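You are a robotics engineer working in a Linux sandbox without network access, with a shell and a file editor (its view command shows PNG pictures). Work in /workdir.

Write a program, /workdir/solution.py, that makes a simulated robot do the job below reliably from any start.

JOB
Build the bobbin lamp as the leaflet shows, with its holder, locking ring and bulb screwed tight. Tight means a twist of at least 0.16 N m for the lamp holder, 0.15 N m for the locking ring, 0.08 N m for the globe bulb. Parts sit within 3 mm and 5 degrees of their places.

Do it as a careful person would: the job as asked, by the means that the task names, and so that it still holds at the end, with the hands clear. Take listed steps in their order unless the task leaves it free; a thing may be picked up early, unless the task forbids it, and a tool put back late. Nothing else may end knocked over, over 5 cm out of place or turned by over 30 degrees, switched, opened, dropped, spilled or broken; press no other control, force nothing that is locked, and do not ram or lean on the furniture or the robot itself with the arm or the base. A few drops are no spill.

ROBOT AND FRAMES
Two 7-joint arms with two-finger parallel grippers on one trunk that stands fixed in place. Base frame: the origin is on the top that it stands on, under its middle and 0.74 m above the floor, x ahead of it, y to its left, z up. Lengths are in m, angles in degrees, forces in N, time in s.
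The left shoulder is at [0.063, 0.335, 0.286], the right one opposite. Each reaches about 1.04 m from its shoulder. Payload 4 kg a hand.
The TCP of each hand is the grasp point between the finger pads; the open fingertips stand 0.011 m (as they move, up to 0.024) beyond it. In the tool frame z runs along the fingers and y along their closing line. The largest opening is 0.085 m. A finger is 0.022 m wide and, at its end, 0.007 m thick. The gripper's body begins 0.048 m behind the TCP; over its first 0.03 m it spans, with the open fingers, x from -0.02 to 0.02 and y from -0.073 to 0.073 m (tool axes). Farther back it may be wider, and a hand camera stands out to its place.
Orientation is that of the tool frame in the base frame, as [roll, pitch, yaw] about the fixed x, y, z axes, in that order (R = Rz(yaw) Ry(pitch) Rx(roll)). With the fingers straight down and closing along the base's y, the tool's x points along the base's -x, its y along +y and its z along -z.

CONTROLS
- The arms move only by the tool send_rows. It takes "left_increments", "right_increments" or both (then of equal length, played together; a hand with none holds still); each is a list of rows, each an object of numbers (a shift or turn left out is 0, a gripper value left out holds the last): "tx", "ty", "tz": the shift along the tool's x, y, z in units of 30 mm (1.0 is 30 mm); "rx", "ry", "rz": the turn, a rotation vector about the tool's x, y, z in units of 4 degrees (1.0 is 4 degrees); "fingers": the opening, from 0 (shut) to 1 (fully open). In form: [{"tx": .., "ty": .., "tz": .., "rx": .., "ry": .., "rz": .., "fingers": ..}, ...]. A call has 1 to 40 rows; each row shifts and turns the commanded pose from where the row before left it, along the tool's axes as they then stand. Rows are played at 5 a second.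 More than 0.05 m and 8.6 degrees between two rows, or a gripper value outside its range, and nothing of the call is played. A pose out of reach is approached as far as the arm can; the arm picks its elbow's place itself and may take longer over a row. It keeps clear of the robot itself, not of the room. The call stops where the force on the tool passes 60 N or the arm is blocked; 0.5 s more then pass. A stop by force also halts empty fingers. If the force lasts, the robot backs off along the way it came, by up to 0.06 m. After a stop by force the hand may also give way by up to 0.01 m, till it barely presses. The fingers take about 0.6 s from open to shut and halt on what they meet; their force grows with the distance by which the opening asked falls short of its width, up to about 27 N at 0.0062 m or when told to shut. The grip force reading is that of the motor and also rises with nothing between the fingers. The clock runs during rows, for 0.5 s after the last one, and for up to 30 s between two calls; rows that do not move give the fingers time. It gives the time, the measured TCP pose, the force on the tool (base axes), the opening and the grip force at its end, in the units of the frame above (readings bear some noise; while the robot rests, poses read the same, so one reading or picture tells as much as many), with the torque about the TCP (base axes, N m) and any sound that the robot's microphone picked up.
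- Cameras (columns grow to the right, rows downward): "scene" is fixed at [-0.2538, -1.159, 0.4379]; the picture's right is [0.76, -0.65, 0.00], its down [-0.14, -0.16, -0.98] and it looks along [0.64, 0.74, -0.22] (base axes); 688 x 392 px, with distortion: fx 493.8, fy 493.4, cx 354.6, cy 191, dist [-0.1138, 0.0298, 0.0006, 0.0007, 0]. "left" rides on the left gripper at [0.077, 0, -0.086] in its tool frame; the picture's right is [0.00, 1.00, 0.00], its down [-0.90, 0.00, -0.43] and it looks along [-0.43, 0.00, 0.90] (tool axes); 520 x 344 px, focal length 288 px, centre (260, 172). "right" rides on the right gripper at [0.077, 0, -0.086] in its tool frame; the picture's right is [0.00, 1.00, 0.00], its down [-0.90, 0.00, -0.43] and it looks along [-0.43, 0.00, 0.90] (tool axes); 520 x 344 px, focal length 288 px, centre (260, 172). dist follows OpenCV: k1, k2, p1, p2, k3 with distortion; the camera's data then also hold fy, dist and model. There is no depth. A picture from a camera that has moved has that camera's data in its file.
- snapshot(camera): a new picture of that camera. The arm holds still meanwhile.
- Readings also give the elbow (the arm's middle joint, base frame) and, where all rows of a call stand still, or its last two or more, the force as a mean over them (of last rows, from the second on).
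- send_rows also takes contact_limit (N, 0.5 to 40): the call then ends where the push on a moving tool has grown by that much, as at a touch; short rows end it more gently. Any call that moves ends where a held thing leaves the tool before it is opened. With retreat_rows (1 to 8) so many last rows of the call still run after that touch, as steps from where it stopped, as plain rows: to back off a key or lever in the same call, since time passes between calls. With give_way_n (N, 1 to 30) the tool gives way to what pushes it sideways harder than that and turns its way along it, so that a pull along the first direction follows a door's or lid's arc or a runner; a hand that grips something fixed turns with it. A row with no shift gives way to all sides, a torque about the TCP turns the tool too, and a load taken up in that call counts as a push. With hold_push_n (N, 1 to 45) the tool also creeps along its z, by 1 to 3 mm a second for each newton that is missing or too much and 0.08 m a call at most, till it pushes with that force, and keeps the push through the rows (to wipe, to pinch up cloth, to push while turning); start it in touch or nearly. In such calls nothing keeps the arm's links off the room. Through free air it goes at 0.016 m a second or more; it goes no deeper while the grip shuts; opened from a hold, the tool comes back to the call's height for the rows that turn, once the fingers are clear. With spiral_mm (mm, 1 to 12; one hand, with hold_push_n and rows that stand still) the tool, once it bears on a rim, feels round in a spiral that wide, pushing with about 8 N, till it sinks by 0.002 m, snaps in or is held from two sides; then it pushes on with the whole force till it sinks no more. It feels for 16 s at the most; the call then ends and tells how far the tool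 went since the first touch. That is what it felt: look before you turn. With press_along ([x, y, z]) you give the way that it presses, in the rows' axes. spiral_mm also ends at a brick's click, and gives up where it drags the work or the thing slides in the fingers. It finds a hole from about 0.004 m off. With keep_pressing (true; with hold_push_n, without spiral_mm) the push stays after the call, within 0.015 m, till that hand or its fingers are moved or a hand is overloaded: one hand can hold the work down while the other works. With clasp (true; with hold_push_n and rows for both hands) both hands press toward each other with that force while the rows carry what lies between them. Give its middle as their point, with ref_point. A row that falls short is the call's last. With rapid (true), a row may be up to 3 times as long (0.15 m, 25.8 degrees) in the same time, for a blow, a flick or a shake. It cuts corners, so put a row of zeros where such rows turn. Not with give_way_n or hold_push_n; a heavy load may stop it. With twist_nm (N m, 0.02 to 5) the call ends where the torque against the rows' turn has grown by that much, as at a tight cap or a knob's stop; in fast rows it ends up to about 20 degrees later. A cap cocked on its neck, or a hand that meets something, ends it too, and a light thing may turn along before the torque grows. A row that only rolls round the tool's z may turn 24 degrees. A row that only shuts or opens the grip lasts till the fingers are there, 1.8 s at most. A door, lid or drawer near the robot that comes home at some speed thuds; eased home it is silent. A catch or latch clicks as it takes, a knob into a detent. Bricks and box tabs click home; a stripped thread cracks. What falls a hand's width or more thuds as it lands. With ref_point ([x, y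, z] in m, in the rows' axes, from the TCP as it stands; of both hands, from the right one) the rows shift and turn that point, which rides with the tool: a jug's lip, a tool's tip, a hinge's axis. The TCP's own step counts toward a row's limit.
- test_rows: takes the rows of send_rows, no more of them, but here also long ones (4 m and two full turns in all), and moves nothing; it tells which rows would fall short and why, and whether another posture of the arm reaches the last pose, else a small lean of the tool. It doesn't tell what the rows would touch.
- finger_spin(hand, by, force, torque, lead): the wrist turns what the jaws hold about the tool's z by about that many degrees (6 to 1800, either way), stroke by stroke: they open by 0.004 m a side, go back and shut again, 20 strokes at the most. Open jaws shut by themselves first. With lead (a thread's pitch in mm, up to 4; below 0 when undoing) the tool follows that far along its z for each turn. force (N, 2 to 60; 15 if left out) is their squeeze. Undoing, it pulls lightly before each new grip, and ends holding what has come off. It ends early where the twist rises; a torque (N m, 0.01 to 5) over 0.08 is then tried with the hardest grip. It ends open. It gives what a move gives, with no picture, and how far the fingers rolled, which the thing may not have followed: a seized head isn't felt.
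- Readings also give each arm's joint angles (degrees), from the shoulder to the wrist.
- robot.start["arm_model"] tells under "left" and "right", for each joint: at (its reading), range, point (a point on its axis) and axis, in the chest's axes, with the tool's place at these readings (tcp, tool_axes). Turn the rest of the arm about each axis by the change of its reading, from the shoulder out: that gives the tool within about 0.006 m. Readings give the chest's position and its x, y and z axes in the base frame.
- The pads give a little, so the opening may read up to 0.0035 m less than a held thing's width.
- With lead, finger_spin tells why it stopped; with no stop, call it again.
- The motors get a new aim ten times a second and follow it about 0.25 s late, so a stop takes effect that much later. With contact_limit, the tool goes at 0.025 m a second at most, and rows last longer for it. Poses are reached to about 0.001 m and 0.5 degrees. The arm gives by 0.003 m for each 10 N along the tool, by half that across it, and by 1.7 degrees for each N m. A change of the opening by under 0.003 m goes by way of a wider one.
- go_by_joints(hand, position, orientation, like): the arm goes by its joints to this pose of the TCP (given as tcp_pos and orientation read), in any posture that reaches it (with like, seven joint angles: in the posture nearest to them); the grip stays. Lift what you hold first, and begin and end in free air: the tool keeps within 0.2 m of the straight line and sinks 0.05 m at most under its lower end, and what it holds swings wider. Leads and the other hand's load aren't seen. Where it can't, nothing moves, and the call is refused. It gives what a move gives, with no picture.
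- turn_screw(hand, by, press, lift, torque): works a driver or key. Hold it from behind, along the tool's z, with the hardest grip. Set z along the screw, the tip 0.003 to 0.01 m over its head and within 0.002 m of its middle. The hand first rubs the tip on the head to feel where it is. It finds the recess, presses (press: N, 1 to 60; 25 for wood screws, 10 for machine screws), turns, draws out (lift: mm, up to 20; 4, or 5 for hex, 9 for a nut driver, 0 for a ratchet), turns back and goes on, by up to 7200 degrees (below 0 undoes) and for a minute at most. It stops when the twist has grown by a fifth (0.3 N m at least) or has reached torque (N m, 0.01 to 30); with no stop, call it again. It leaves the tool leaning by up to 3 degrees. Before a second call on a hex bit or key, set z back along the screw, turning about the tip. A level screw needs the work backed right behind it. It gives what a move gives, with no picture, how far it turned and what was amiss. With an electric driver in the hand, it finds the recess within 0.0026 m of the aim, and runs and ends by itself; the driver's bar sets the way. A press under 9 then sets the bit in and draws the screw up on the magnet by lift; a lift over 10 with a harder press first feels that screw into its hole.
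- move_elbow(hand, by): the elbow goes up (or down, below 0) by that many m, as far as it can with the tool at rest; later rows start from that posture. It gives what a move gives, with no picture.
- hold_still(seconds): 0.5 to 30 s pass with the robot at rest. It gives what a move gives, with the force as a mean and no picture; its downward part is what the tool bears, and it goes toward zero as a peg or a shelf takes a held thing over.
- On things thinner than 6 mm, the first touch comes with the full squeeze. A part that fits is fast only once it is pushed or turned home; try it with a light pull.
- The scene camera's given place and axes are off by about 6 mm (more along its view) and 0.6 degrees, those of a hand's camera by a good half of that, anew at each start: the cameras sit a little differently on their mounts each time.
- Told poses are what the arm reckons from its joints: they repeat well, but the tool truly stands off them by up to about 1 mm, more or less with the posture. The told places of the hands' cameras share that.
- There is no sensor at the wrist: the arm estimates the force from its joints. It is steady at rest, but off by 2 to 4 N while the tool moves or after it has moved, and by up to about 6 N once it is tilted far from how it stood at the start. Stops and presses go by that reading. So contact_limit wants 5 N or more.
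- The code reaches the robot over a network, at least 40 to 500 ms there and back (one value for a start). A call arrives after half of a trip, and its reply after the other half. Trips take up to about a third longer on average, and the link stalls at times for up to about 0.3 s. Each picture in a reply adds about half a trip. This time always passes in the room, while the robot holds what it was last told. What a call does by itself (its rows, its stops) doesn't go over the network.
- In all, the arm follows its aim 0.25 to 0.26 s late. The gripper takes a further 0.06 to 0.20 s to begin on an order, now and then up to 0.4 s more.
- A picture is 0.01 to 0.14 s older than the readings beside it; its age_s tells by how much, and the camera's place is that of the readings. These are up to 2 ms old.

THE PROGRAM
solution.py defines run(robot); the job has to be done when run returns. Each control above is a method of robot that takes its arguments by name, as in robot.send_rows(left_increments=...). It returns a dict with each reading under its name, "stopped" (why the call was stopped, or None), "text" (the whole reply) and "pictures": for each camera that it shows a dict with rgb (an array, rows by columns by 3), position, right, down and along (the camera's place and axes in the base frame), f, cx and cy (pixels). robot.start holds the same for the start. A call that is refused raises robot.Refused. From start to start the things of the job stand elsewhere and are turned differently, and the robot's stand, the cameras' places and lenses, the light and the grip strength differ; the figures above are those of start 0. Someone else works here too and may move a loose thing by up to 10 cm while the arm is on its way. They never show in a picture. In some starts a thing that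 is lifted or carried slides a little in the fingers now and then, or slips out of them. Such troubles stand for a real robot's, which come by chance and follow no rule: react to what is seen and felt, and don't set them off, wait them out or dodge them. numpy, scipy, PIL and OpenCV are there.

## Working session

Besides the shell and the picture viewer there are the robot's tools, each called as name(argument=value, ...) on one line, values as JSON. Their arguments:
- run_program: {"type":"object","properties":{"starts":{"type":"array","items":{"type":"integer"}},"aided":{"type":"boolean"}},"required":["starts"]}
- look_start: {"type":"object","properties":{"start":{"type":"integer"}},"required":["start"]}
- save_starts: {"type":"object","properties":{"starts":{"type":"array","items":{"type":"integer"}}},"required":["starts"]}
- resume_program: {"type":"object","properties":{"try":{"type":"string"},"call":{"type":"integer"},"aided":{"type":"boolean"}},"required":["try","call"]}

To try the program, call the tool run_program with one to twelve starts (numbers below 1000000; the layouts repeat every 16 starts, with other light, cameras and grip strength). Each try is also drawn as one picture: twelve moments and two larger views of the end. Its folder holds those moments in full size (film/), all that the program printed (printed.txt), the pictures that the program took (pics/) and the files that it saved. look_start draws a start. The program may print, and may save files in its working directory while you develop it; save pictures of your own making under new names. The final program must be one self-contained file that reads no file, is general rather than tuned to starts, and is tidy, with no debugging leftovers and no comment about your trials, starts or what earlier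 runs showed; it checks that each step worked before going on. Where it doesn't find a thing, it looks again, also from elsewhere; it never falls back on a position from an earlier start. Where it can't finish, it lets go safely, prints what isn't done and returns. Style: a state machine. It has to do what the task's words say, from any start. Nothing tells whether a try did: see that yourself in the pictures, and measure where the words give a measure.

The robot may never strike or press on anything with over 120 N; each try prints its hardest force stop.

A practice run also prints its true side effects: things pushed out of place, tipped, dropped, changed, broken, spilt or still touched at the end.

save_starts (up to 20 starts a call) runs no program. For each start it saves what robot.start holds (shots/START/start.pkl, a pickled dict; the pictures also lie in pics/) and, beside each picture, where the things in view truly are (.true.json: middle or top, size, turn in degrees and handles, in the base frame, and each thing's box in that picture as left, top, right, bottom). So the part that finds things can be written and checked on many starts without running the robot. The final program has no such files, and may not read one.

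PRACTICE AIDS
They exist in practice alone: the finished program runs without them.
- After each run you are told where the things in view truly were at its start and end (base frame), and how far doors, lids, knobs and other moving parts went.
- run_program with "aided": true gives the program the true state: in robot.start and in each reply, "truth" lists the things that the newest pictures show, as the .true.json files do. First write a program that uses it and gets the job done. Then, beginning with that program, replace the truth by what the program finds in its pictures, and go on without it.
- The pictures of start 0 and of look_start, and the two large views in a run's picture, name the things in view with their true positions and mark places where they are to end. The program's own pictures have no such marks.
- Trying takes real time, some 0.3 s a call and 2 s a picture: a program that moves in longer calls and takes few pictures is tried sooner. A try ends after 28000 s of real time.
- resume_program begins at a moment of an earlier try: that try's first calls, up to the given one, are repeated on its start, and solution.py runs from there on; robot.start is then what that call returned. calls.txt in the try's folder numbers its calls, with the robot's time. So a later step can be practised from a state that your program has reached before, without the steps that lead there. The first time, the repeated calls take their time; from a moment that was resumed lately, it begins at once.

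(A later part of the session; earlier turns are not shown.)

```bash
cd /workdir && df -h . | tail -1 && python - <<'E'
import pickle,numpy as np
for s in range(16):
    d=pickle.load(open(f'shots/{s}/start.pkl','rb'))
    print(s,d['left_tcp_pos'],round(d['left_orientation'][2]),np.round(d['left_joint angles']).astype(int),d['left_elbow'][1],'|',d['right_tcp_pos'],np.round(d['right_joint angles']).astype(int)[[0,2,6]],d['chest position'][2])
print(list(d))
E
```

```text
/dev/vda        252G  1.7G   80G   3% /
0 [0.4595, 0.0255, 0.3682] -180 [ 32  27  -9  60   4  93 140] 0.2331 | [0.5078, -0.5338, 0.2983] [   1   43 -139] 0.2858
1 [0.4543, -0.0718, 0.3691] 180 [ 48  37   8  43  -5 100 137] 0.144 | [0.4736, -0.5321, 0.3158] [   1   43 -139] 0.2857
2 [0.4608, -0.0088, 0.3688] -180 [ 44  30   7  55  -4  95 142] 0.1881 | [0.4767, -0.4931, 0.3591] [  13   54 -141] 0.2858
3 [0.4564, -0.0559, 0.3686] -180 [ 46  35   3  46  -2  99 137] 0.1609 | [0.408, -0.4758, 0.3635] [  20   54 -146] 0.2857
4 [0.457, 0.0521, 0.3683] -180 [ 29  24 -10  65   4  91 142] 0.251 | [0.4275, -0.4097, 0.2908] [  46   86 -136] 0.2858
5 [0.4541, -0.0682, 0.3687] 180 [ 48  36   8  44  -4 100 137] 0.1471 | [0.4334, -0.4245, 0.3076] [  28   54 -152] 0.2858
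6 [0.4574, 0.0447, 0.3684] -180 [ 30  25 -10  63   4  92 141] 0.247 | [0.4085, -0.359, 0.3195] [113  75 139] 0.2858
7 [0.4596, 0.0125, 0.3683] 180 [ 38  28  -1  58   1  94 141] 0.2139 | [0.4502, -0.4365, 0.2879] [  26   57 -146] 0.2859
8 [0.458, 0.0445, 0.3688] 180 [ 27  26 -15  63   6  92 140] 0.254 | [0.3731, -0.2685, 0.3592] [118  72 133] 0.2859
9 [0.4581, -0.0457, 0.3686] -180 [ 46  34   7  48  -4  98 139] 0.164 | [0.3921, -0.4443, 0.309] [  47   89 -134] 0.286
10 [0.459, -0.0223, 0.3685] 180 [ 44  31   6  53  -3  96 141] 0.1809 | [0.3997, -0.3684, 0.3295] [109  75 143] 0.2858
11 [0.5431, 0.0219, 0.288] 180 [ 23  40 -22  55  14  87 139] 0.2311 | [0.3771, -0.263, 0.3334] [121  74 130] 0.2858
12 [0.4585, 0.042, 0.3686] 180 [ 25  26 -20  63   9  92 138] 0.259 | [0.4069, -0.3606, 0.3351] [112  75 142] 0.2858
13 [0.4572, -0.0472, 0.3682] -180 [ 45  34   3  48  -2  98 138] 0.168 | [0.4354, -0.3891, 0.2763] [115  81 141] 0.2859
14 [0.457, 0.0486, 0.3685] 180 [ 29  25 -10  64   4  92 142] 0.2491 | [0.3397, -0.3101, 0.3597] [111  59 127] 0.2859
15 [0.4594, 0.0117, 0.3684] 180 [ 31  29 -15  58   7  94 137] 0.232 | [0.5175, -0.4351, 0.2703] [  21   55 -144] 0.2857
['stopped', 'text', 'clock', 'left_tcp_pos', 'left_orientation', 'left_contact_force', 'left_moment', 'left_gripper_width', 'left_grasp_force', 'left_joint angles', 'left_elbow', 'right_tcp_pos', 'right_orientation', 'right_contact_force', 'right_moment', 'right_gripper_width', 'right_grasp_force', 'right_joint angles', 'right_elbow', 'chest position', 'chest axes', 'pictures', 'arm_model']
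```

```bash
cd /workdir; ls; ls dev dev/src; cat dev/build.sh; cat dev/src/a_core.py dev/src/b1_kit.py dev/src/b2_hand.py
```

```text
dev
pics
runs
shots
solution.py
start0
dev:
base0.py
base1.py
build.sh
cstat.py
data.py
exp_top.py
lamp.py
mont.py
proto.py
src
t1.py
t2.py
t3.py
t4.py
tl.py

dev/src:
a_core.py
b1_kit.py
b2_hand.py
c_view.py
d_bench.py
e_scene.py
f_parts.py
cd /workdir; cat $(ls dev/src/*.py | LC_ALL=C sort -t/ -k3) > dev/lamp.py
"""Builds the bobbin lamp with the right arm, guided by the camera on its hand."""
from dataclasses import dataclass, field

import cv2
import numpy as np
from scipy.spatial.transform import Rotation

MM = 0.001
UP = np.array([0.0, 0.0, 1.0])


# ---------------------------------------------------------------- geometry

def unit(vector):
    return np.asarray(vector, float) / np.linalg.norm(vector)


def wrap(degrees):
    return (degrees + 180) % 360 - 180


def angle(a, b):
    return np.degrees(np.arccos(np.clip(unit(a) @ unit(b), -1, 1)))


def turn(vector):
    """The matrix of a rotation vector in radians."""
    return cv2.Rodrigues(np.asarray(vector, float))[0]


def about_y(degrees):
    return turn([0, np.radians(degrees), 0])


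def about_z(degrees):
    return turn([0, 0, np.radians(degrees)])


def swing(a, b):
    """The smallest rotation that takes direction a to direction b."""
    pivot = np.cross(a, b)
    if np.linalg.norm(pivot) < 1e-9:
        pivot = np.cross(a, [0.6, 0.8, 0])
    return turn(unit(pivot) * np.radians(angle(a, b)))


def circle(radius, z=0.0, count=48):
    phi = np.arange(count) * 2 * np.pi / count
    return np.column_stack([radius * np.cos(phi), radius * np.sin(phi), np.full(count, z)])


def box_corners(low, high):
    return np.stack(np.meshgrid(*zip(low, high)), -1).reshape(-1, 3).astype(float)


@dataclass
class Pose:
    """A place and the three axes (as columns) of a frame."""
    place: np.ndarray
    axes: np.ndarray = field(default_factory=lambda: np.eye(3))

    @property
    def z(self):
        return self.axes[:, 2]

    def of(self, points):
        return np.asarray(points) @ self.axes.T + self.place

    def inverse(self):
        return Pose(-self.place @ self.axes, self.axes.T)

    def __mul__(self, other):
        return Pose(self.of(other.place), self.axes @ other.axes)

    def shifted(self, shift):
        return Pose(self.place + shift, self.axes)

    def nudged(self, step):
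        """Shifted by step[:3] and turned about its own place by step[3:]."""
        return Pose(self.place + step[:3], turn(step[3:]) @ self.axes)


# ---------------------------------------------------------------- the kit

class Shape:
    """A solid of revolution about z.

    Its pieces are convex: a tone and corners (radius, z) in mm. Its bores are (radius, z, facing):
    the rim of a hole in the end that faces up (1) or down (-1).
    """

    def __init__(self, pieces, bores=()):
        self.tones = [tone for tone, _ in pieces]
        self.pieces = [np.vstack([circle(r * MM, z * MM) for r, z in corners]) for _, corners in pieces]
        self.bores = [(r * MM, z * MM, facing) for r, z, facing in bores]
        self.skin = np.vstack(self.pieces)
        self.radius = self.skin[:, 0].max()
        self.bottom, self.top = self.skin[:, 2].min(), self.skin[:, 2].max()
        main = np.vstack([piece for piece, tone in zip(self.pieces, self.tones) if tone == self.tones[0]])
        self.middle = UP * (main[:, 2].min() + main[:, 2].max()) / 2


def washer(tone, upper_corners, bore):
    top = max(z for _, z in upper_corners)
    return Shape([(tone, upper_corners + [(r, -z) for r, z in upper_corners])], [(bore, top, 1), (bore, -top, -1)])


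def bobbin(tone, radius):
    return washer(tone, [(radius, 3.3), (radius - 2.8, 7.7), (radius - 7.5, 10)], 5.9)


GLOBE = [(22.5 * np.cos(a), 22.5 * np.sin(a)) for a in np.radians(np.arange(-30, 90, 10))]
SHAPES = {
    "blue": bobbin("blue", 27),
    "cream": bobbin("cream", 25),
    "red": bobbin("red", 23),
    "green": bobbin("green", 21),
    "pink": bobbin("pink", 19),
    "spacer": washer("brass", [(14, 3.2), (13.2, 4)], 5.7),
    "collar": washer("black", [(11, 5.2), (10.2, 6)], 5.7),
    "ring": washer("black", [(21, 5), (20, 6)], 14.3),
    "holder": Shape([("white", [(14, 3), (14, 28), (13, 29)]), ("white", [(11, -16), (19, -12), (19, 3)]),
                     ("brass", [(10, -29), (11, -28), (11, -16)])], [(7.6, 29, 1), (5.5, -29, -1)]),
    "bulb": Shape([("white", GLOBE + [(7.2, -33.5)]), (None, [(7, -33.5), (7, -51), (5.5, -52.5)])]),
    "shade": Shape([("orange", [(85, -50.5), (85, 50.5)])]),
}
BOARD_SIZE = np.array([0.8, 0.3, 0.012])
PLINTH_WIDTH, PLINTH_TOP = 0.12, 0.040
ROD_RADIUS, ROD_TOP = 0.005, 0.194


# ---------------------------------------------------------------- the hand

FULL_OPENING = 0.085
CAMERA_AT = np.array([0.077, 0.0, -0.087])
CAMERA_LOOK = unit([-0.43, 0.0, 0.903])


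def fingertip(opening):
    """How far the fingertips stand beyond the TCP."""
    return np.sqrt(0.0571 ** 2 - (min(opening, FULL_OPENING) / 2 - 0.0049) ** 2) - 0.032


def finger_blocks(opening):
    """The fingers and their links as convex blocks: (half width along x, corners in y and z)."""
    y, tip = opening / 2, fingertip(opening)
    pad = [(y, tip), (y + 0.007, tip), (y + 0.014, tip - 0.034), (y + 0.014, tip - 0.04), (y, tip - 0.04)]
    links = [(y + 0.002, tip - 0.041), (y + 0.014, tip - 0.036), (y + 0.031, tip - 0.048),
             (0.073, -0.072), (0.073, -0.095), (0.0, -0.095), (0.0, -0.066)]
    return [(half, np.array(corners) * [side, 1])
            for side in (1, -1) for half, corners in ((0.011, pad), (0.02, links))]
```

```bash
cd /workdir; cat dev/src/c_view.py dev/src/d_bench.py
```

```text
# ---------------------------------------------------------------- seeing

# Each tone is a range of hue (degrees), saturation and brightness (the board's green channel is 1).
TONES = {
    "blue": ((190, 245), (0.22, 2), (0.1, 9)),
    "red": ((-20, 8), (0.42, 2), (0.25, 9)),
    "green": ((110, 160), (0.24, 2), (0.1, 9)),
    "pink": ((-45, 5), (0.13, 0.48), (0.55, 9)),
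    "cream": ((10, 75), (0.03, 0.19), (1.1, 9)),
    "brass": ((33, 65), (0.53, 2), (0.3, 9)),
    "orange": ((22, 43), (0.53, 2), (0.3, 9)),
    "white": (None, (-1, 0.13), (1.12, 9)),
    "black": (None, (-1, 0.6), (-1, 0.66)),
    "dim": (None, (-1, 2), (-9, 0.7)),
    "walnut": ((0, 28), (0.2, 0.62), (-1, 0.88)),
    "beech": ((30, 56), (0.18, 0.5), (0.65, 9)),
}
BOARD_COLOUR = np.array([1.12, 1.0, 0.78])


def between(values, limits, softness):
    return np.clip(np.minimum(values - limits[0], limits[1] - values) / softness + 0.5, 0, 1)


class View:
    """A picture of the hand's camera, with the camera's pose."""

    def __init__(self, picture, hand, opening):
        axes = np.column_stack([picture["right"], picture["down"], picture["along"]])
        self.told = Pose(np.array(picture["position"], float), Rotation.from_matrix(axes).as_matrix())
        self.camera = self.told
        self.hand, self.opening = hand, opening
        self.focal, self.middle = picture["f"], np.array([picture["cx"], picture["cy"]]) - 0.5
        self.rgb = cv2.GaussianBlur(np.asarray(picture["rgb"], np.float32), (0, 0), 0.7)
        self.size = np.array(self.rgb.shape[1::-1])
        self.hsv, self.tones, self.free = None, {}, None

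    def balance(self, gains):
        self.rgb = self.rgb * np.float32(gains)
        self.hsv, self.tones = cv2.cvtColor(self.rgb, cv2.COLOR_RGB2HSV), {}

    def tone(self, name):
        """How well each pixel fits a tone, from 0 to 1."""
        if name not in self.tones:
            hue, saturation, brightness = TONES[name]
            fit = between(self.hsv[..., 1], saturation, 0.08) * between(self.hsv[..., 2], brightness, 1.4 if name == "dim" else 0.2)
            if hue:
                fit *= between((self.hsv[..., 0] + 70) % 360 - 70, hue, 8)
            self.tones[name] = fit
        return self.tones[name]

    def mounted(self, mount):
        return self.told * Pose(mount[:3], turn(mount[3:]))

    def remount(self, mount, margin):
        """Corrects the camera's pose and masks the fingers, with a margin in pixels."""
        self.camera = self.mounted(mount)
        self.free = np.ones(self.rgb.shape[:2], np.float32)
        for half, corners in finger_blocks(self.opening):
            block = [(x, y, z) for x in (-half, half) for y, z in corners]
            self.paint(self.free, self.hand.of(block), 0, margin)

    def paint(self, image, points, value, margin=0):
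        """Fills the convex outline of these points."""
        hull = cv2.convexHull(np.clip(self.project(points), -4000, 4000).round().astype(np.int32))
        cv2.fillConvexPoly(image, hull, value)
        if margin:
            cv2.polylines(image, [hull], True, value, 2 * margin)

    def project(self, points, camera=None):
        camera = camera or self.camera
        local = (np.asarray(points) - camera.place) @ camera.axes
        return self.middle + self.focal * local[..., :2] / np.maximum(local[..., 2:], 0.01)

    def ground(self, pixels, height):
        """Where the rays of these pixels meet a level plane."""
        flat = (np.asarray(pixels, float) - self.middle) / self.focal
        rays = np.concatenate([flat, np.ones_like(flat[..., :1])], -1) @ self.camera.axes.T
        return self.camera.place + rays * (height - self.camera.place[2]) / np.minimum(rays[..., 2:], -0.02)

    def sample(self, image, pixels):
        pixels = np.asarray(pixels, np.float32)
        if pixels.ndim == 2:
            return self.sample(image, pixels[:, None])[:, 0]
        return cv2.remap(image, pixels[..., 0], pixels[..., 1], cv2.INTER_LINEAR)

    def shows(self, points):
        """Which of these points are in the picture and not behind the fingers."""
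        pixels = self.project(points)
        inside = np.all((pixels > 4) & (pixels < self.size - 5), axis=1)
        return inside & (self.sample(self.free, pixels) > 0.99)


@dataclass
class Edges:
    """Points on a model's edges, each with its outward normal in the picture and the edge found along it."""
    points: np.ndarray
    normals: np.ndarray
    found: np.ndarray
    weights: np.ndarray

    def misses(self, pixels):
        return np.sum((pixels - self.found) * self.normals, axis=1)


def outline(view, points, count):
    """Evenly spread points on the outline of a convex body, their normals in the picture, and that outline."""
    pixels = view.project(points).astype(np.float32)
    ring = cv2.convexHull(pixels, returnPoints=False)[:, 0]
    sides = pixels[np.roll(ring, -1)] - pixels[ring]
    lengths = np.linalg.norm(sides, axis=1) + 1e-9
    ends = np.cumsum(lengths)
    along = (np.arange(count) + 0.5) * ends[-1] / count
    side = np.searchsorted(ends, along)
    share = ((ends[side] - along) / lengths[side])[:, None]
    spread = share * points[ring[side]] + (1 - share) * points[np.roll(ring, -1)[side]]
    return spread, sides[side, ::-1] * [1, -1] / lengths[side, None], pixels[ring]


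def within(polygon, pixels, margin):
    """Which pixels lie inside a convex outline, or less than the margin outside it."""
    sides = np.roll(polygon, -1, axis=0) - polygon
    normals = sides[:, ::-1] * [1, -1] / (np.linalg.norm(sides, axis=1, keepdims=True) + 1e-9)
    return np.max(pixels @ normals.T - np.sum(polygon * normals, axis=1), axis=1) < margin


def find_edges(view, points, normals, inner, reach):
    """Looks along each normal for a step in colour, above all one where the image 'inner' falls."""
    pixels = view.project(points)
    steps = np.arange(-reach - 2, reach + 2.1, 0.5)
    lines = pixels[:, None] + steps[:, None] * normals[:, None]
    colours, likeness = view.sample(view.rgb, lines), view.sample(inner, lines)
    slope = np.linalg.norm(colours[:, 5:-3] - colours[:, 3:-5], axis=2)
    strength = slope * (0.15 + np.clip(likeness[:, :-8] - likeness[:, 8:], -0.14, 1))
    steps = steps[4:-4]
    best = 1 + np.argmax((strength * np.exp(-0.5 * (steps / reach) ** 2))[:, 1:-1], axis=1)
    before, peak, after = (strength[np.arange(len(best)), best + k] for k in (-1, 0, 1))
    offset = steps[best] + np.clip(0.25 * (after - before) / np.maximum(2 * peak - before - after, 1e-6), -0.5, 0.5)
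    weights = np.minimum(peak / 0.05, 1) * view.shows(points)
    return Edges(points, normals, pixels + offset[:, None] * normals, weights)


def robust_step(misses, weights, size, slack, prior):
    """The step that brings misses(step) (pixels) and prior(step) nearest to zero, heedless of outliers."""
    probes = np.eye(size) * 1e-5
    start, held = misses(np.zeros(size)), prior(np.zeros(size))
    slopes = np.column_stack([misses(probe) - start for probe in probes]) / 1e-5
    pulls = np.column_stack([prior(probe) - held for probe in probes]) / 1e-5
    step = np.zeros(size)
    for _ in range(5):
        trust = weights / (1 + ((start + slopes @ step) / slack) ** 2) ** 2
        weighted = slopes.T * trust
        step = -np.linalg.solve(weighted @ slopes + pulls.T @ pulls, weighted @ start + pulls.T @ held)
    return step


# ---------------------------------------------------------------- board, plinth and camera mount

BOARD_TOP = np.array([[-1, -1, 2], [1, -1, 2], [1, 1, 2], [-1, 1, 2]]) * BOARD_SIZE / 2
PLINTH = np.vstack([circle(radius, z, 16) + [x, y, 0]
                    for x in (-0.056, 0.056) for y in (-0.056, 0.056)
                    for radius, z in ((0.004, BOARD_SIZE[2] + 0.002), (0.004, PLINTH_TOP - 0.002), (0.002, PLINTH_TOP))])
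ROD = np.vstack([circle(ROD_RADIUS, PLINTH_TOP), circle(ROD_RADIUS, ROD_TOP - MM), circle(ROD_RADIUS - MM, ROD_TOP)])


def level_pose(x, y, yaw):
    return Pose(np.array([x, y, 0.0]), turn([0, 0, yaw]))


def blobs(mask, least):
    """The pixels of each connected patch of a mask, largest first."""
    mask = cv2.morphologyEx(mask.astype(np.uint8), cv2.MORPH_OPEN, np.ones((2, 2), np.uint8))
    count, labels, stats, _ = cv2.connectedComponentsWithStats(mask, connectivity=4)
    order = 1 + np.argsort(-stats[1:count, cv2.CC_STAT_AREA])
    return [np.argwhere(labels == k)[:, ::-1] for k in order if stats[k, cv2.CC_STAT_AREA] >= least]


def board_gains(view):
    """The gains that give the board its true colour, or None where little of it shows."""
    hue, saturation, brightness = cv2.split(cv2.cvtColor(view.rgb, cv2.COLOR_RGB2HSV))
    wood = (abs(hue - 42) < 14) & (abs(saturation - 0.33) < 0.14) & (brightness > 0.8 * np.median(brightness))
    return BOARD_COLOUR / np.median(view.rgb[wood], axis=0) if wood.mean() > 0.06 else None


def rectangle(views, tone, height, size):
    """The level pose of the rectangle of this tone and size that the views show together, or None."""
    cell, corner = 0.003, np.array([0.0, -0.7])
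    grid = np.stack(np.meshgrid(np.arange(430), np.arange(400)), -1) * cell + corner
    points = np.dstack([grid, np.full(grid.shape[:2], height)])
    votes = seen = 0
    for view in views:
        pixels = view.project(points)
        votes += view.sample(view.tone(tone) * view.free, pixels)
        seen += view.sample(view.free, pixels)
    mask = cv2.morphologyEx(np.uint8(votes > 0.4 * seen + 0.1), cv2.MORPH_OPEN, np.ones((5, 5), np.uint8))
    for patch in blobs(mask, 0.4 * size[0] * size[1] / cell ** 2):
        middle, (length, width), yaw = cv2.minAreaRect(np.float32(patch * cell + corner))
        if width > length:
            length, width, yaw = width, length, yaw + 90
        if abs(length - size[0]) < 0.03 and abs(width - size[1]) < 0.03:
            return level_pose(*middle, np.radians((yaw + 90) % 180 - 90))
    return None


def board_edges(view, board, reach):
    corners = board.of(BOARD_TOP)
    sides = [np.linspace(a, b, int(np.linalg.norm(b - a) / 0.012))[1:-1] for a, b in zip(corners, np.roll(corners, -1, 0))]
    ways = np.vstack([np.gradient(view.project(side), axis=0) for side in sides])
    normals = ways[:, ::-1] * [-1, 1] / np.linalg.norm(ways, axis=1, keepdims=True)
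    return find_edges(view, np.vstack(sides), normals, view.tone("beech"), reach)


def plinth_edges(view, plinth, reach):
    points, normals, _ = outline(view, plinth.of(PLINTH), 90)
    return find_edges(view, points, normals, view.tone("walnut"), reach)


def rod_edges(view, plinth, reach):
    points, normals, _ = outline(view, plinth.of(ROD), 90)
    return find_edges(view, points, normals, view.tone("brass"), reach)


def calibrate(views, board, plinth):
    """Fits the camera's mount together with board and plinth. Returns them and the share of edges that fit."""
    mount = np.zeros(6)
    stiffness = 0.5 / np.array([0.003] * 3 + [0.007] * 3)
    for reach in (12, 8, 5, 3, 2, 2):
        found = []
        for view in views:
            view.remount(mount, reach + 2)
            found += [(view, 0, board_edges(view, board, reach)), (view, 1, plinth_edges(view, plinth, reach))]
            if reach < 8:
                found.append((view, 1, rod_edges(view, plinth, reach)))

        def moved(step):
            return [body.nudged(np.array([x, y, 0, 0, 0, yaw]))
                    for body, (x, y, yaw) in ((board, step[6:9]), (plinth, step[9:]))]

        def misses(step):
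            shifts = [new * old.inverse() for new, old in zip(moved(step), (board, plinth))]
            return np.concatenate([edges.misses(view.project(shifts[k].of(edges.points), view.mounted(mount + step[:6])))
                                   for view, k, edges in found])

        weights = np.concatenate([edges.weights for _, _, edges in found])
        step = robust_step(misses, weights, 12, reach * 0.6, lambda s: np.r_[(mount + s[:6]) * stiffness, s[6:]])
        share = np.average(abs(misses(step)) < 1, weights=weights)
        mount, (board, plinth) = mount + step[:6], moved(step)
    return mount, board, plinth, share
```

```bash
cd /workdir; cat dev/src/e_scene.py dev/src/f_parts.py
```

```text
# ---------------------------------------------------------------- the bench as a height map

# What is fixed on the board, in its own frame: x, y, radius and the height of the top, in mm.
FITTINGS = ([(x, y, 4, 21) for x in (-310, -230, -150) for y in (70, -10)]
            + [(x, -95, radius, top) for x in (-310, -250, -190, -130) for radius, top in ((9, 20), (3.5, 27))]
            + [(130, -100, 4, 21), (205, -100, 12.5, 19), (135, 0, 18, 30)])
CLEATS = [box_corners((-0.07, -0.02, 0), (0.07, 0.02, 0.02)), box_corners((-0.02, -0.07, 0), (0.02, 0.07, 0.02))]
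LEAFLET_WIDTH, LEAFLET_DEPTH, LEAFLET_TOP = 0.42, 0.135, 0.265


class Relief:
    """The height of what stands on the table, in cells of a millimetre."""
    CORNER, CELLS = np.array([-0.1, -0.7]), (1200, 1400)

    def __init__(self, heights=None):
        self.heights = np.zeros(self.CELLS, np.float32) if heights is None else heights.copy()

    def add(self, points, margin=0.0, top=None):
        """Raises the convex footprint of these points, widened by the margin, to their top."""
        cells = np.round((points[:, :2] - self.CORNER) / MM).astype(np.int32)
        grow = int(round(margin / MM))
        low = np.maximum(cells.min(axis=0) - grow, 0)
        high = np.maximum(cells.max(axis=0) + grow + 1, 0)
        window = self.heights[low[1]:high[1], low[0]:high[0]]
        if window.size:
            patch, hull = np.zeros(window.shape, np.uint8), cv2.convexHull(cells - low)
            cv2.fillConvexPoly(patch, hull, 1)
            cv2.polylines(patch, [hull], True, 1, max(1, 2 * grow))
            np.maximum(window, patch * np.float32(points[:, 2].max() if top is None else top), out=window)

    def at(self, points):
        cells = np.round((np.asarray(points)[..., :2] - self.CORNER) / MM).astype(int)
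        return self.heights[np.clip(cells[..., 1], 0, self.CELLS[0] - 1), np.clip(cells[..., 0], 0, self.CELLS[1] - 1)]

    def gap(self, points):
        """How far these points could go down before one of them touches."""
        return np.min(points[..., 2] - self.at(points), axis=-1)


def find_leaflet(views):
    """The corners of the leaning leaflet, from the line where its paper meets the table, or None."""
    border = []
    for view in views:
        paper = cv2.morphologyEx(np.uint8(view.tone("white") > 0.5), cv2.MORPH_CLOSE, np.ones((5, 5), np.uint8))
        for line in cv2.findContours(paper, cv2.RETR_EXTERNAL, cv2.CHAIN_APPROX_NONE)[0]:
            if cv2.contourArea(line) > 1500:
                points = view.ground(line[:, 0], 0.0)
                border.append(points[view.shows(points) & (points[:, 0] > 0.15) & (points[:, 1] > -0.1)])
    border = np.vstack(border + [np.zeros((0, 3))])
    if len(border) < 100:
        return None
    best = []
    for yaw in np.arange(-45, 45, 0.5):
        local = border @ about_z(yaw)
        for share in (3, 10, 20):
            near = local[abs(local[:, 1] - np.percentile(local[:, 1], share)) < 0.003]
            if len(near) > len(best):
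                best, axes = near, about_z(yaw)
    (first, last), foot = np.percentile(best[:, 0], [0.5, 99.5]), np.median(best[:, 1])
    unseen = max(0.0, LEAFLET_WIDTH - (last - first))
    return np.array([(x, foot + back, top) for x in (first - unseen, last + unseen)
                     for back, top in ((0, 0), (LEAFLET_DEPTH, LEAFLET_TOP))]) @ axes.T


class Bench:
    """Board, plinth and leaflet as they were found."""

    def __init__(self, board, plinth, leaflet):
        self.board, self.plinth, self.leaflet = board, plinth, leaflet
        self.ground = self.relief(0.0)
        self.fixed = self.relief(0.0015)
        self.fixed.add(plinth.of(ROD), 0.002)
        if leaflet is not None:
            feet, tops = leaflet[0::2], leaflet[1::2]
            for share in np.linspace(0, 1, 60):
                self.fixed.add(np.vstack([feet + share * (tops - feet), 2 * tops - feet]), 0.006, share * LEAFLET_TOP + 0.008)

    def relief(self, margin):
        relief = Relief()
        relief.add(self.board.of(BOARD_TOP), margin)
        for x, y, radius, top in np.array(FITTINGS) * MM:
            relief.add(self.board.of(circle(radius, top, 16) + [x, y, 0]), margin)
        for body in CLEATS + [PLINTH]:
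            relief.add(self.plinth.of(body), margin)
        return relief

    def resting(self, kind, pose):
        """The height of a part that rests on the bench at this place and lean."""
        shape = SHAPES[kind]
        return pose.place[2] - self.ground.gap(pose.of(shape.skin))

    def clear_of_print(self, view):
        """The part of a view in which neither the fingers nor the leaflet's pictures could pass for a part."""
        mask = view.free.copy()
        if self.leaflet is not None:
            sheet = np.vstack([np.linspace(*self.leaflet[k:k + 2], 30) for k in (0, 2)])
            ahead = sheet[view.camera.inverse().of(sheet)[:, 2] > 0.03]
            if len(ahead):
                view.paint(mask, ahead, 0, 2)
        return mask


# ---------------------------------------------------------------- finding parts

@dataclass
class Sighting:
    kind: str
    pose: Pose
    score: float
    view: View


def part_edges(view, kind, pose, reach):
    """The edges of a part's outline and those of the bore that faces the camera."""
    shape = SHAPES[kind]
    hulls = [outline(view, pose.of(piece), 48) for piece in shape.pieces]
    outer = []
    for (points, normals, own), tone in zip(hulls, shape.tones):
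        bare = np.ones(len(points), bool)
        for _, _, other in hulls:
            if other is not own:
                bare &= ~within(other, view.project(points), 1)
        if tone and bare.any():
            outer.append(find_edges(view, points[bare], normals[bare], view.tone(tone), reach))
    inner = []
    for radius, z, facing in shape.bores:
        if facing * pose.z @ unit(view.camera.place - pose.of([0, 0, z])) > 0.35:
            points, normals, _ = outline(view, pose.of(circle(radius, z)), 24)
            inner.append(find_edges(view, points, normals, view.tone("dim"), reach))
    return outer, inner


def fit_part(views, kind, pose, prior, reaches):
    """Moves a part's pose onto its edges in the views; prior(pose) gives what else should be near zero."""
    for reach in reaches:
        found = [(view, edges) for view in views for group in part_edges(view, kind, pose, reach) for edges in group]
        if not found:
            break

        def misses(step):
            shift = pose.nudged(step) * pose.inverse()
            return np.concatenate([edges.misses(view.project(shift.of(edges.points))) for view, edges in found])

        weights = np.concatenate([edges.weights for _, edges in found])
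        pose = pose.nudged(robust_step(misses, weights, 6, 0.6 * reach,
                                       lambda step: np.r_[prior(pose.nudged(step)), step[:3] * 50, step[3:] * 3]))
    return pose


def support(view, group):
    """The share of the visible points that have an edge where it should be, and the share that is visible."""
    seen = np.concatenate([view.shows(edges.points) for edges in group] + [np.zeros(0, bool)])
    met = sum(edges.weights @ np.exp(-0.5 * edges.misses(view.project(edges.points)) ** 2) for edges in group)
    return met / max(1, seen.sum()), seen.mean() if seen.size else 0.0


def rate(view, kind, pose):
    """How well a part at this pose explains the picture, from 0 to 1."""
    shape = SHAPES[kind]
    outer, inner = part_edges(view, kind, pose, 2)
    score, visible = support(view, outer)
    bore, bore_visible = support(view, inner)
    body = np.zeros(view.free.shape, np.uint8)
    for piece, tone in zip(shape.pieces, shape.tones):
        if tone == shape.tones[0]:
            view.paint(body, pose.of(piece), 1)
    body = cv2.erode(body, np.ones((3, 3), np.uint8))
    for radius, z, facing in shape.bores:
        if facing * pose.z @ (view.camera.place - pose.place) > 0:
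            view.paint(body, pose.of(circle(radius, z)), 0, 1)
    inside = (body > 0) & (view.free > 0)
    fill = view.tone(shape.tones[0])[inside].mean() if inside.any() else 0.0
    return score * fill * min(1, visible / 0.6) * (0.4 + 0.6 * bore if bore_visible > 0.3 else 0.8)


def rest_prior(bench, kind, pose):
    """Holds a pose to the height at which it would rest on the bench."""
    height = bench.resting(kind, pose)
    return lambda moved: [(moved.place[2] - height) / 0.003]


def leans(kind):
    """The directions of a part's axis from which a fit starts."""
    tilts = {"holder": (90, 180), "bulb": (105,), "shade": ()}.get(kind, (40,))
    return [UP] + [about_z(heading) @ about_y(tilt) @ UP
                   for tilt in tilts for heading in range(0, 360, 45 if tilt < 180 else 360)]


def settle(view, bench, kind, pose, reaches):
    """Fits a part that lies on the bench, starting from a rough pose."""
    for reach in reaches:
        pose = fit_part([view], kind, pose, rest_prior(bench, kind, pose), [reach])
    return Sighting(kind, pose, rate(view, kind, pose), view)


def on_ray(view, bench, kind, pixel, axis):
    """The pose of a part with this axis that rests on the bench and has its middle at this pixel."""
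    axes = swing(UP, axis)
    middle = axes @ SHAPES[kind].middle
    height = 0.03
    for _ in range(2):
        pose = Pose(view.ground(pixel, height) - middle, axes)
        height = bench.resting(kind, pose) + middle[2]
    return Pose(view.ground(pixel, height) - middle, axes)


def sightings(view, bench, kind):
    """Fits the part to each patch of its colour that has about its size."""
    shape = SHAPES[kind]
    mask = view.tone(shape.tones[0]) * bench.clear_of_print(view) > 0.5
    if kind == "shade":
        mask = cv2.morphologyEx(np.uint8(mask), cv2.MORPH_CLOSE, np.ones((5, 5), np.uint8))
    found = []
    for patch in blobs(mask, 30):
        hull = cv2.convexHull(patch.astype(np.float32))
        pixel = np.array(cv2.minAreaRect(hull)[0])
        pose = on_ray(view, bench, kind, pixel, UP)
        radius = view.focal * shape.radius / max(0.03, view.camera.inverse().of(pose.place)[2])
        if not (on_table(pose.place) and 0.3 < cv2.contourArea(hull) / (np.pi * radius ** 2) < 3.2):
            continue
        wide = int(np.clip(radius / 4, 3, 12))
        tried = [settle(view, bench, kind, pose, (wide, wide, 3, 2))]
        if tried[0].score < 0.75:
            tried += [settle(view, bench, kind, on_ray(view, bench, kind, pixel, axis), (wide, wide, 3, 2))
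                      for axis in leans(kind)[1:]]
        best = max(tried, key=lambda sighting: sighting.score)
        found.append(settle(view, bench, kind, best.pose, (3, 2, 2)))
    return found


def on_table(place):
    return 0.12 < place[0] < 1.15 and -0.42 < place[1] < 0.3
```

```bash
cd /workdir; cat dev/tl.py dev/t4.py dev/data.py dev/mont.py
```

```text
import sys;sys.path.insert(0,'/workdir/dev')
from data import *
from lamp import *
from mont import mont
np.set_printoptions(precision=4,suppress=True,linewidth=200)
def mk(e):
    o=e['o'];hand=Pose(np.array(o['right_tcp_pos']),Rotation.from_euler('xyz',o['right_orientation'],degrees=True).as_matrix())
    return View(e['pic'],hand,o['right_gripper_width'])
def show(v,sc=1):
    im=np.clip(v.rgb[...,::-1]*165,0,255).astype('u1')
    return cv2.resize(im,None,fx=sc,fy=sc,interpolation=cv2.INTER_CUBIC)
def dots(im,px,col,sc=1,r=1):
    for p in px: cv2.circle(im,tuple(np.round(((np.clip(p,-999,2000)+.5)*sc-.5)*16).astype(int)),int(r*16),col,-1,cv2.LINE_AA,4)
def views_of(d,n=7):
    vs=[mk(e) for e in d]
    ms=[v.hand.inverse()*v.told for v in vs[:7]]
    M=Pose(np.mean([m.place for m in ms],0),Rotation.from_matrix([m.axes for m in ms]).mean().as_matrix())
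    for v in vs:
        v.hand=v.told*M.inverse();g=board_gains(v);v.balance(g if g is not None else np.full(3,1/160));v.remount(np.zeros(6),12)
    return vs
def calib(d):
    vs=views_of(d)
    b=rectangle(vs[:4],'beech',0.012,BOARD_SIZE);p=rectangle(vs[:4],'walnut',0.04,(0.12,0.12))
    m,b,p,sh=calibrate(vs[:7],b,p)
    for v in vs: v.remount(m,3)
    return vs,m,b,p,sh
from tl import *
import time
for k,d in sets().items():
    if len(sys.argv)>1 and k[-2:] not in sys.argv[1:] or (k[:3]=='018' and '34' not in k): continue
    vs,m,b,p,sh=calib(d);lf=find_leaflet(vs[:7]);B=Bench(b,p,lf)
    T={}
    for e in d:
        for t in e['truth']: T[kind(t),tuple(t['centre'])]=t
    print(k,'leaflet',lf[0::2,:2].ravel().round(3),[(t['centre'],t['yaw']) for t in T.values() if 'leaflet' in t['name']])
    t0=time.time();ims=[show(v,2) for v in vs[:4]]
    for kd in SHAPES:
        good={};bad=[]
        for i,v in enumerate(vs[:4]):
            for s in sightings(v,B,kd):
                c=s.pose.of([0,0,-0.015 if kd=='bulb' else 0])
                t=min([t for (n,_),t in T.items() if n==kd],key=lambda t:np.linalg.norm(c-t['centre']))
                e=(c-t['centre'])*1e3;tl=angle(s.pose.z,UP)
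                if np.linalg.norm(e)<12: good.setdefault(tuple(t['centre']),[]).append('%d:%.2f(%.0f,%.0f,%.0f|%.0f/%d)'%(i,s.score,*e,tl,t['tilt']))
                elif s.score>.12: bad.append('%d:%.2f@%.2f,%.2f'%(i,s.score,*c[:2]))
                if s.score>.25:
                    for g in part_edges(v,kd,s.pose,2):
                        for ed in g: dots(ims[i],v.project(ed.points),(255,0,255),2,.8)
        print(' ',kd.ljust(6),' ; '.join(' '.join(g) for g in good.values()) if kd!='spacer' else [max(float(x[2:6]) for x in g) for g in good.values()],'BAD' if bad else '',*bad)
    print(' time',round(time.time()-t0,1));mont(ims,2,1)
import pickle,glob,numpy as np
def sets():
    out={}
    for f in sorted(glob.glob('/workdir/runs/01[78]_start*/data.pkl')):
        k=f.split('/')[-2]
        out[k]=pickle.load(open(f,'rb'))
    return out
NAME={0.052:'blue',0.048:'cream',0.044:'red',0.041:'green',0.037:'pink'}
def kind(t):
    n=t['name']
    if 'bobbin' in n: return NAME[t['size'][0]]
    return {'brass spacer':'spacer','neck collar':'collar','leaf shade':'shade','lamp holder':'holder','locking ring':'ring','globe bulb':'bulb'}.get(n,n)
import cv2,glob,sys,numpy as np
def mont(ims,n,sc=1,out='pics/a.png'):
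    ims=[cv2.resize(i,None,fx=sc,fy=sc,interpolation=cv2.INTER_CUBIC if sc>1 else cv2.INTER_AREA) for i in ims]
    H=max(i.shape[0] for i in ims);W=max(i.shape[1] for i in ims)
    ims=[cv2.copyMakeBorder(i,0,H-i.shape[0],0,W-i.shape[1],0) for i in ims]
    while len(ims)%n: ims.append(np.zeros_like(ims[0]))
    cv2.imwrite(out,np.vstack([np.hstack(ims[k:k+n]) for k in range(0,len(ims),n)]))
if __name__=='__main__':
    ims=[]
    for f in sys.argv[3:]:
        im=cv2.imread(f);cv2.putText(im,f.split('/')[-1][:-4],(3,14),0,0.45,(255,0,255),1);ims.append(im)
    mont(ims,int(sys.argv[1]),float(sys.argv[2]))
```

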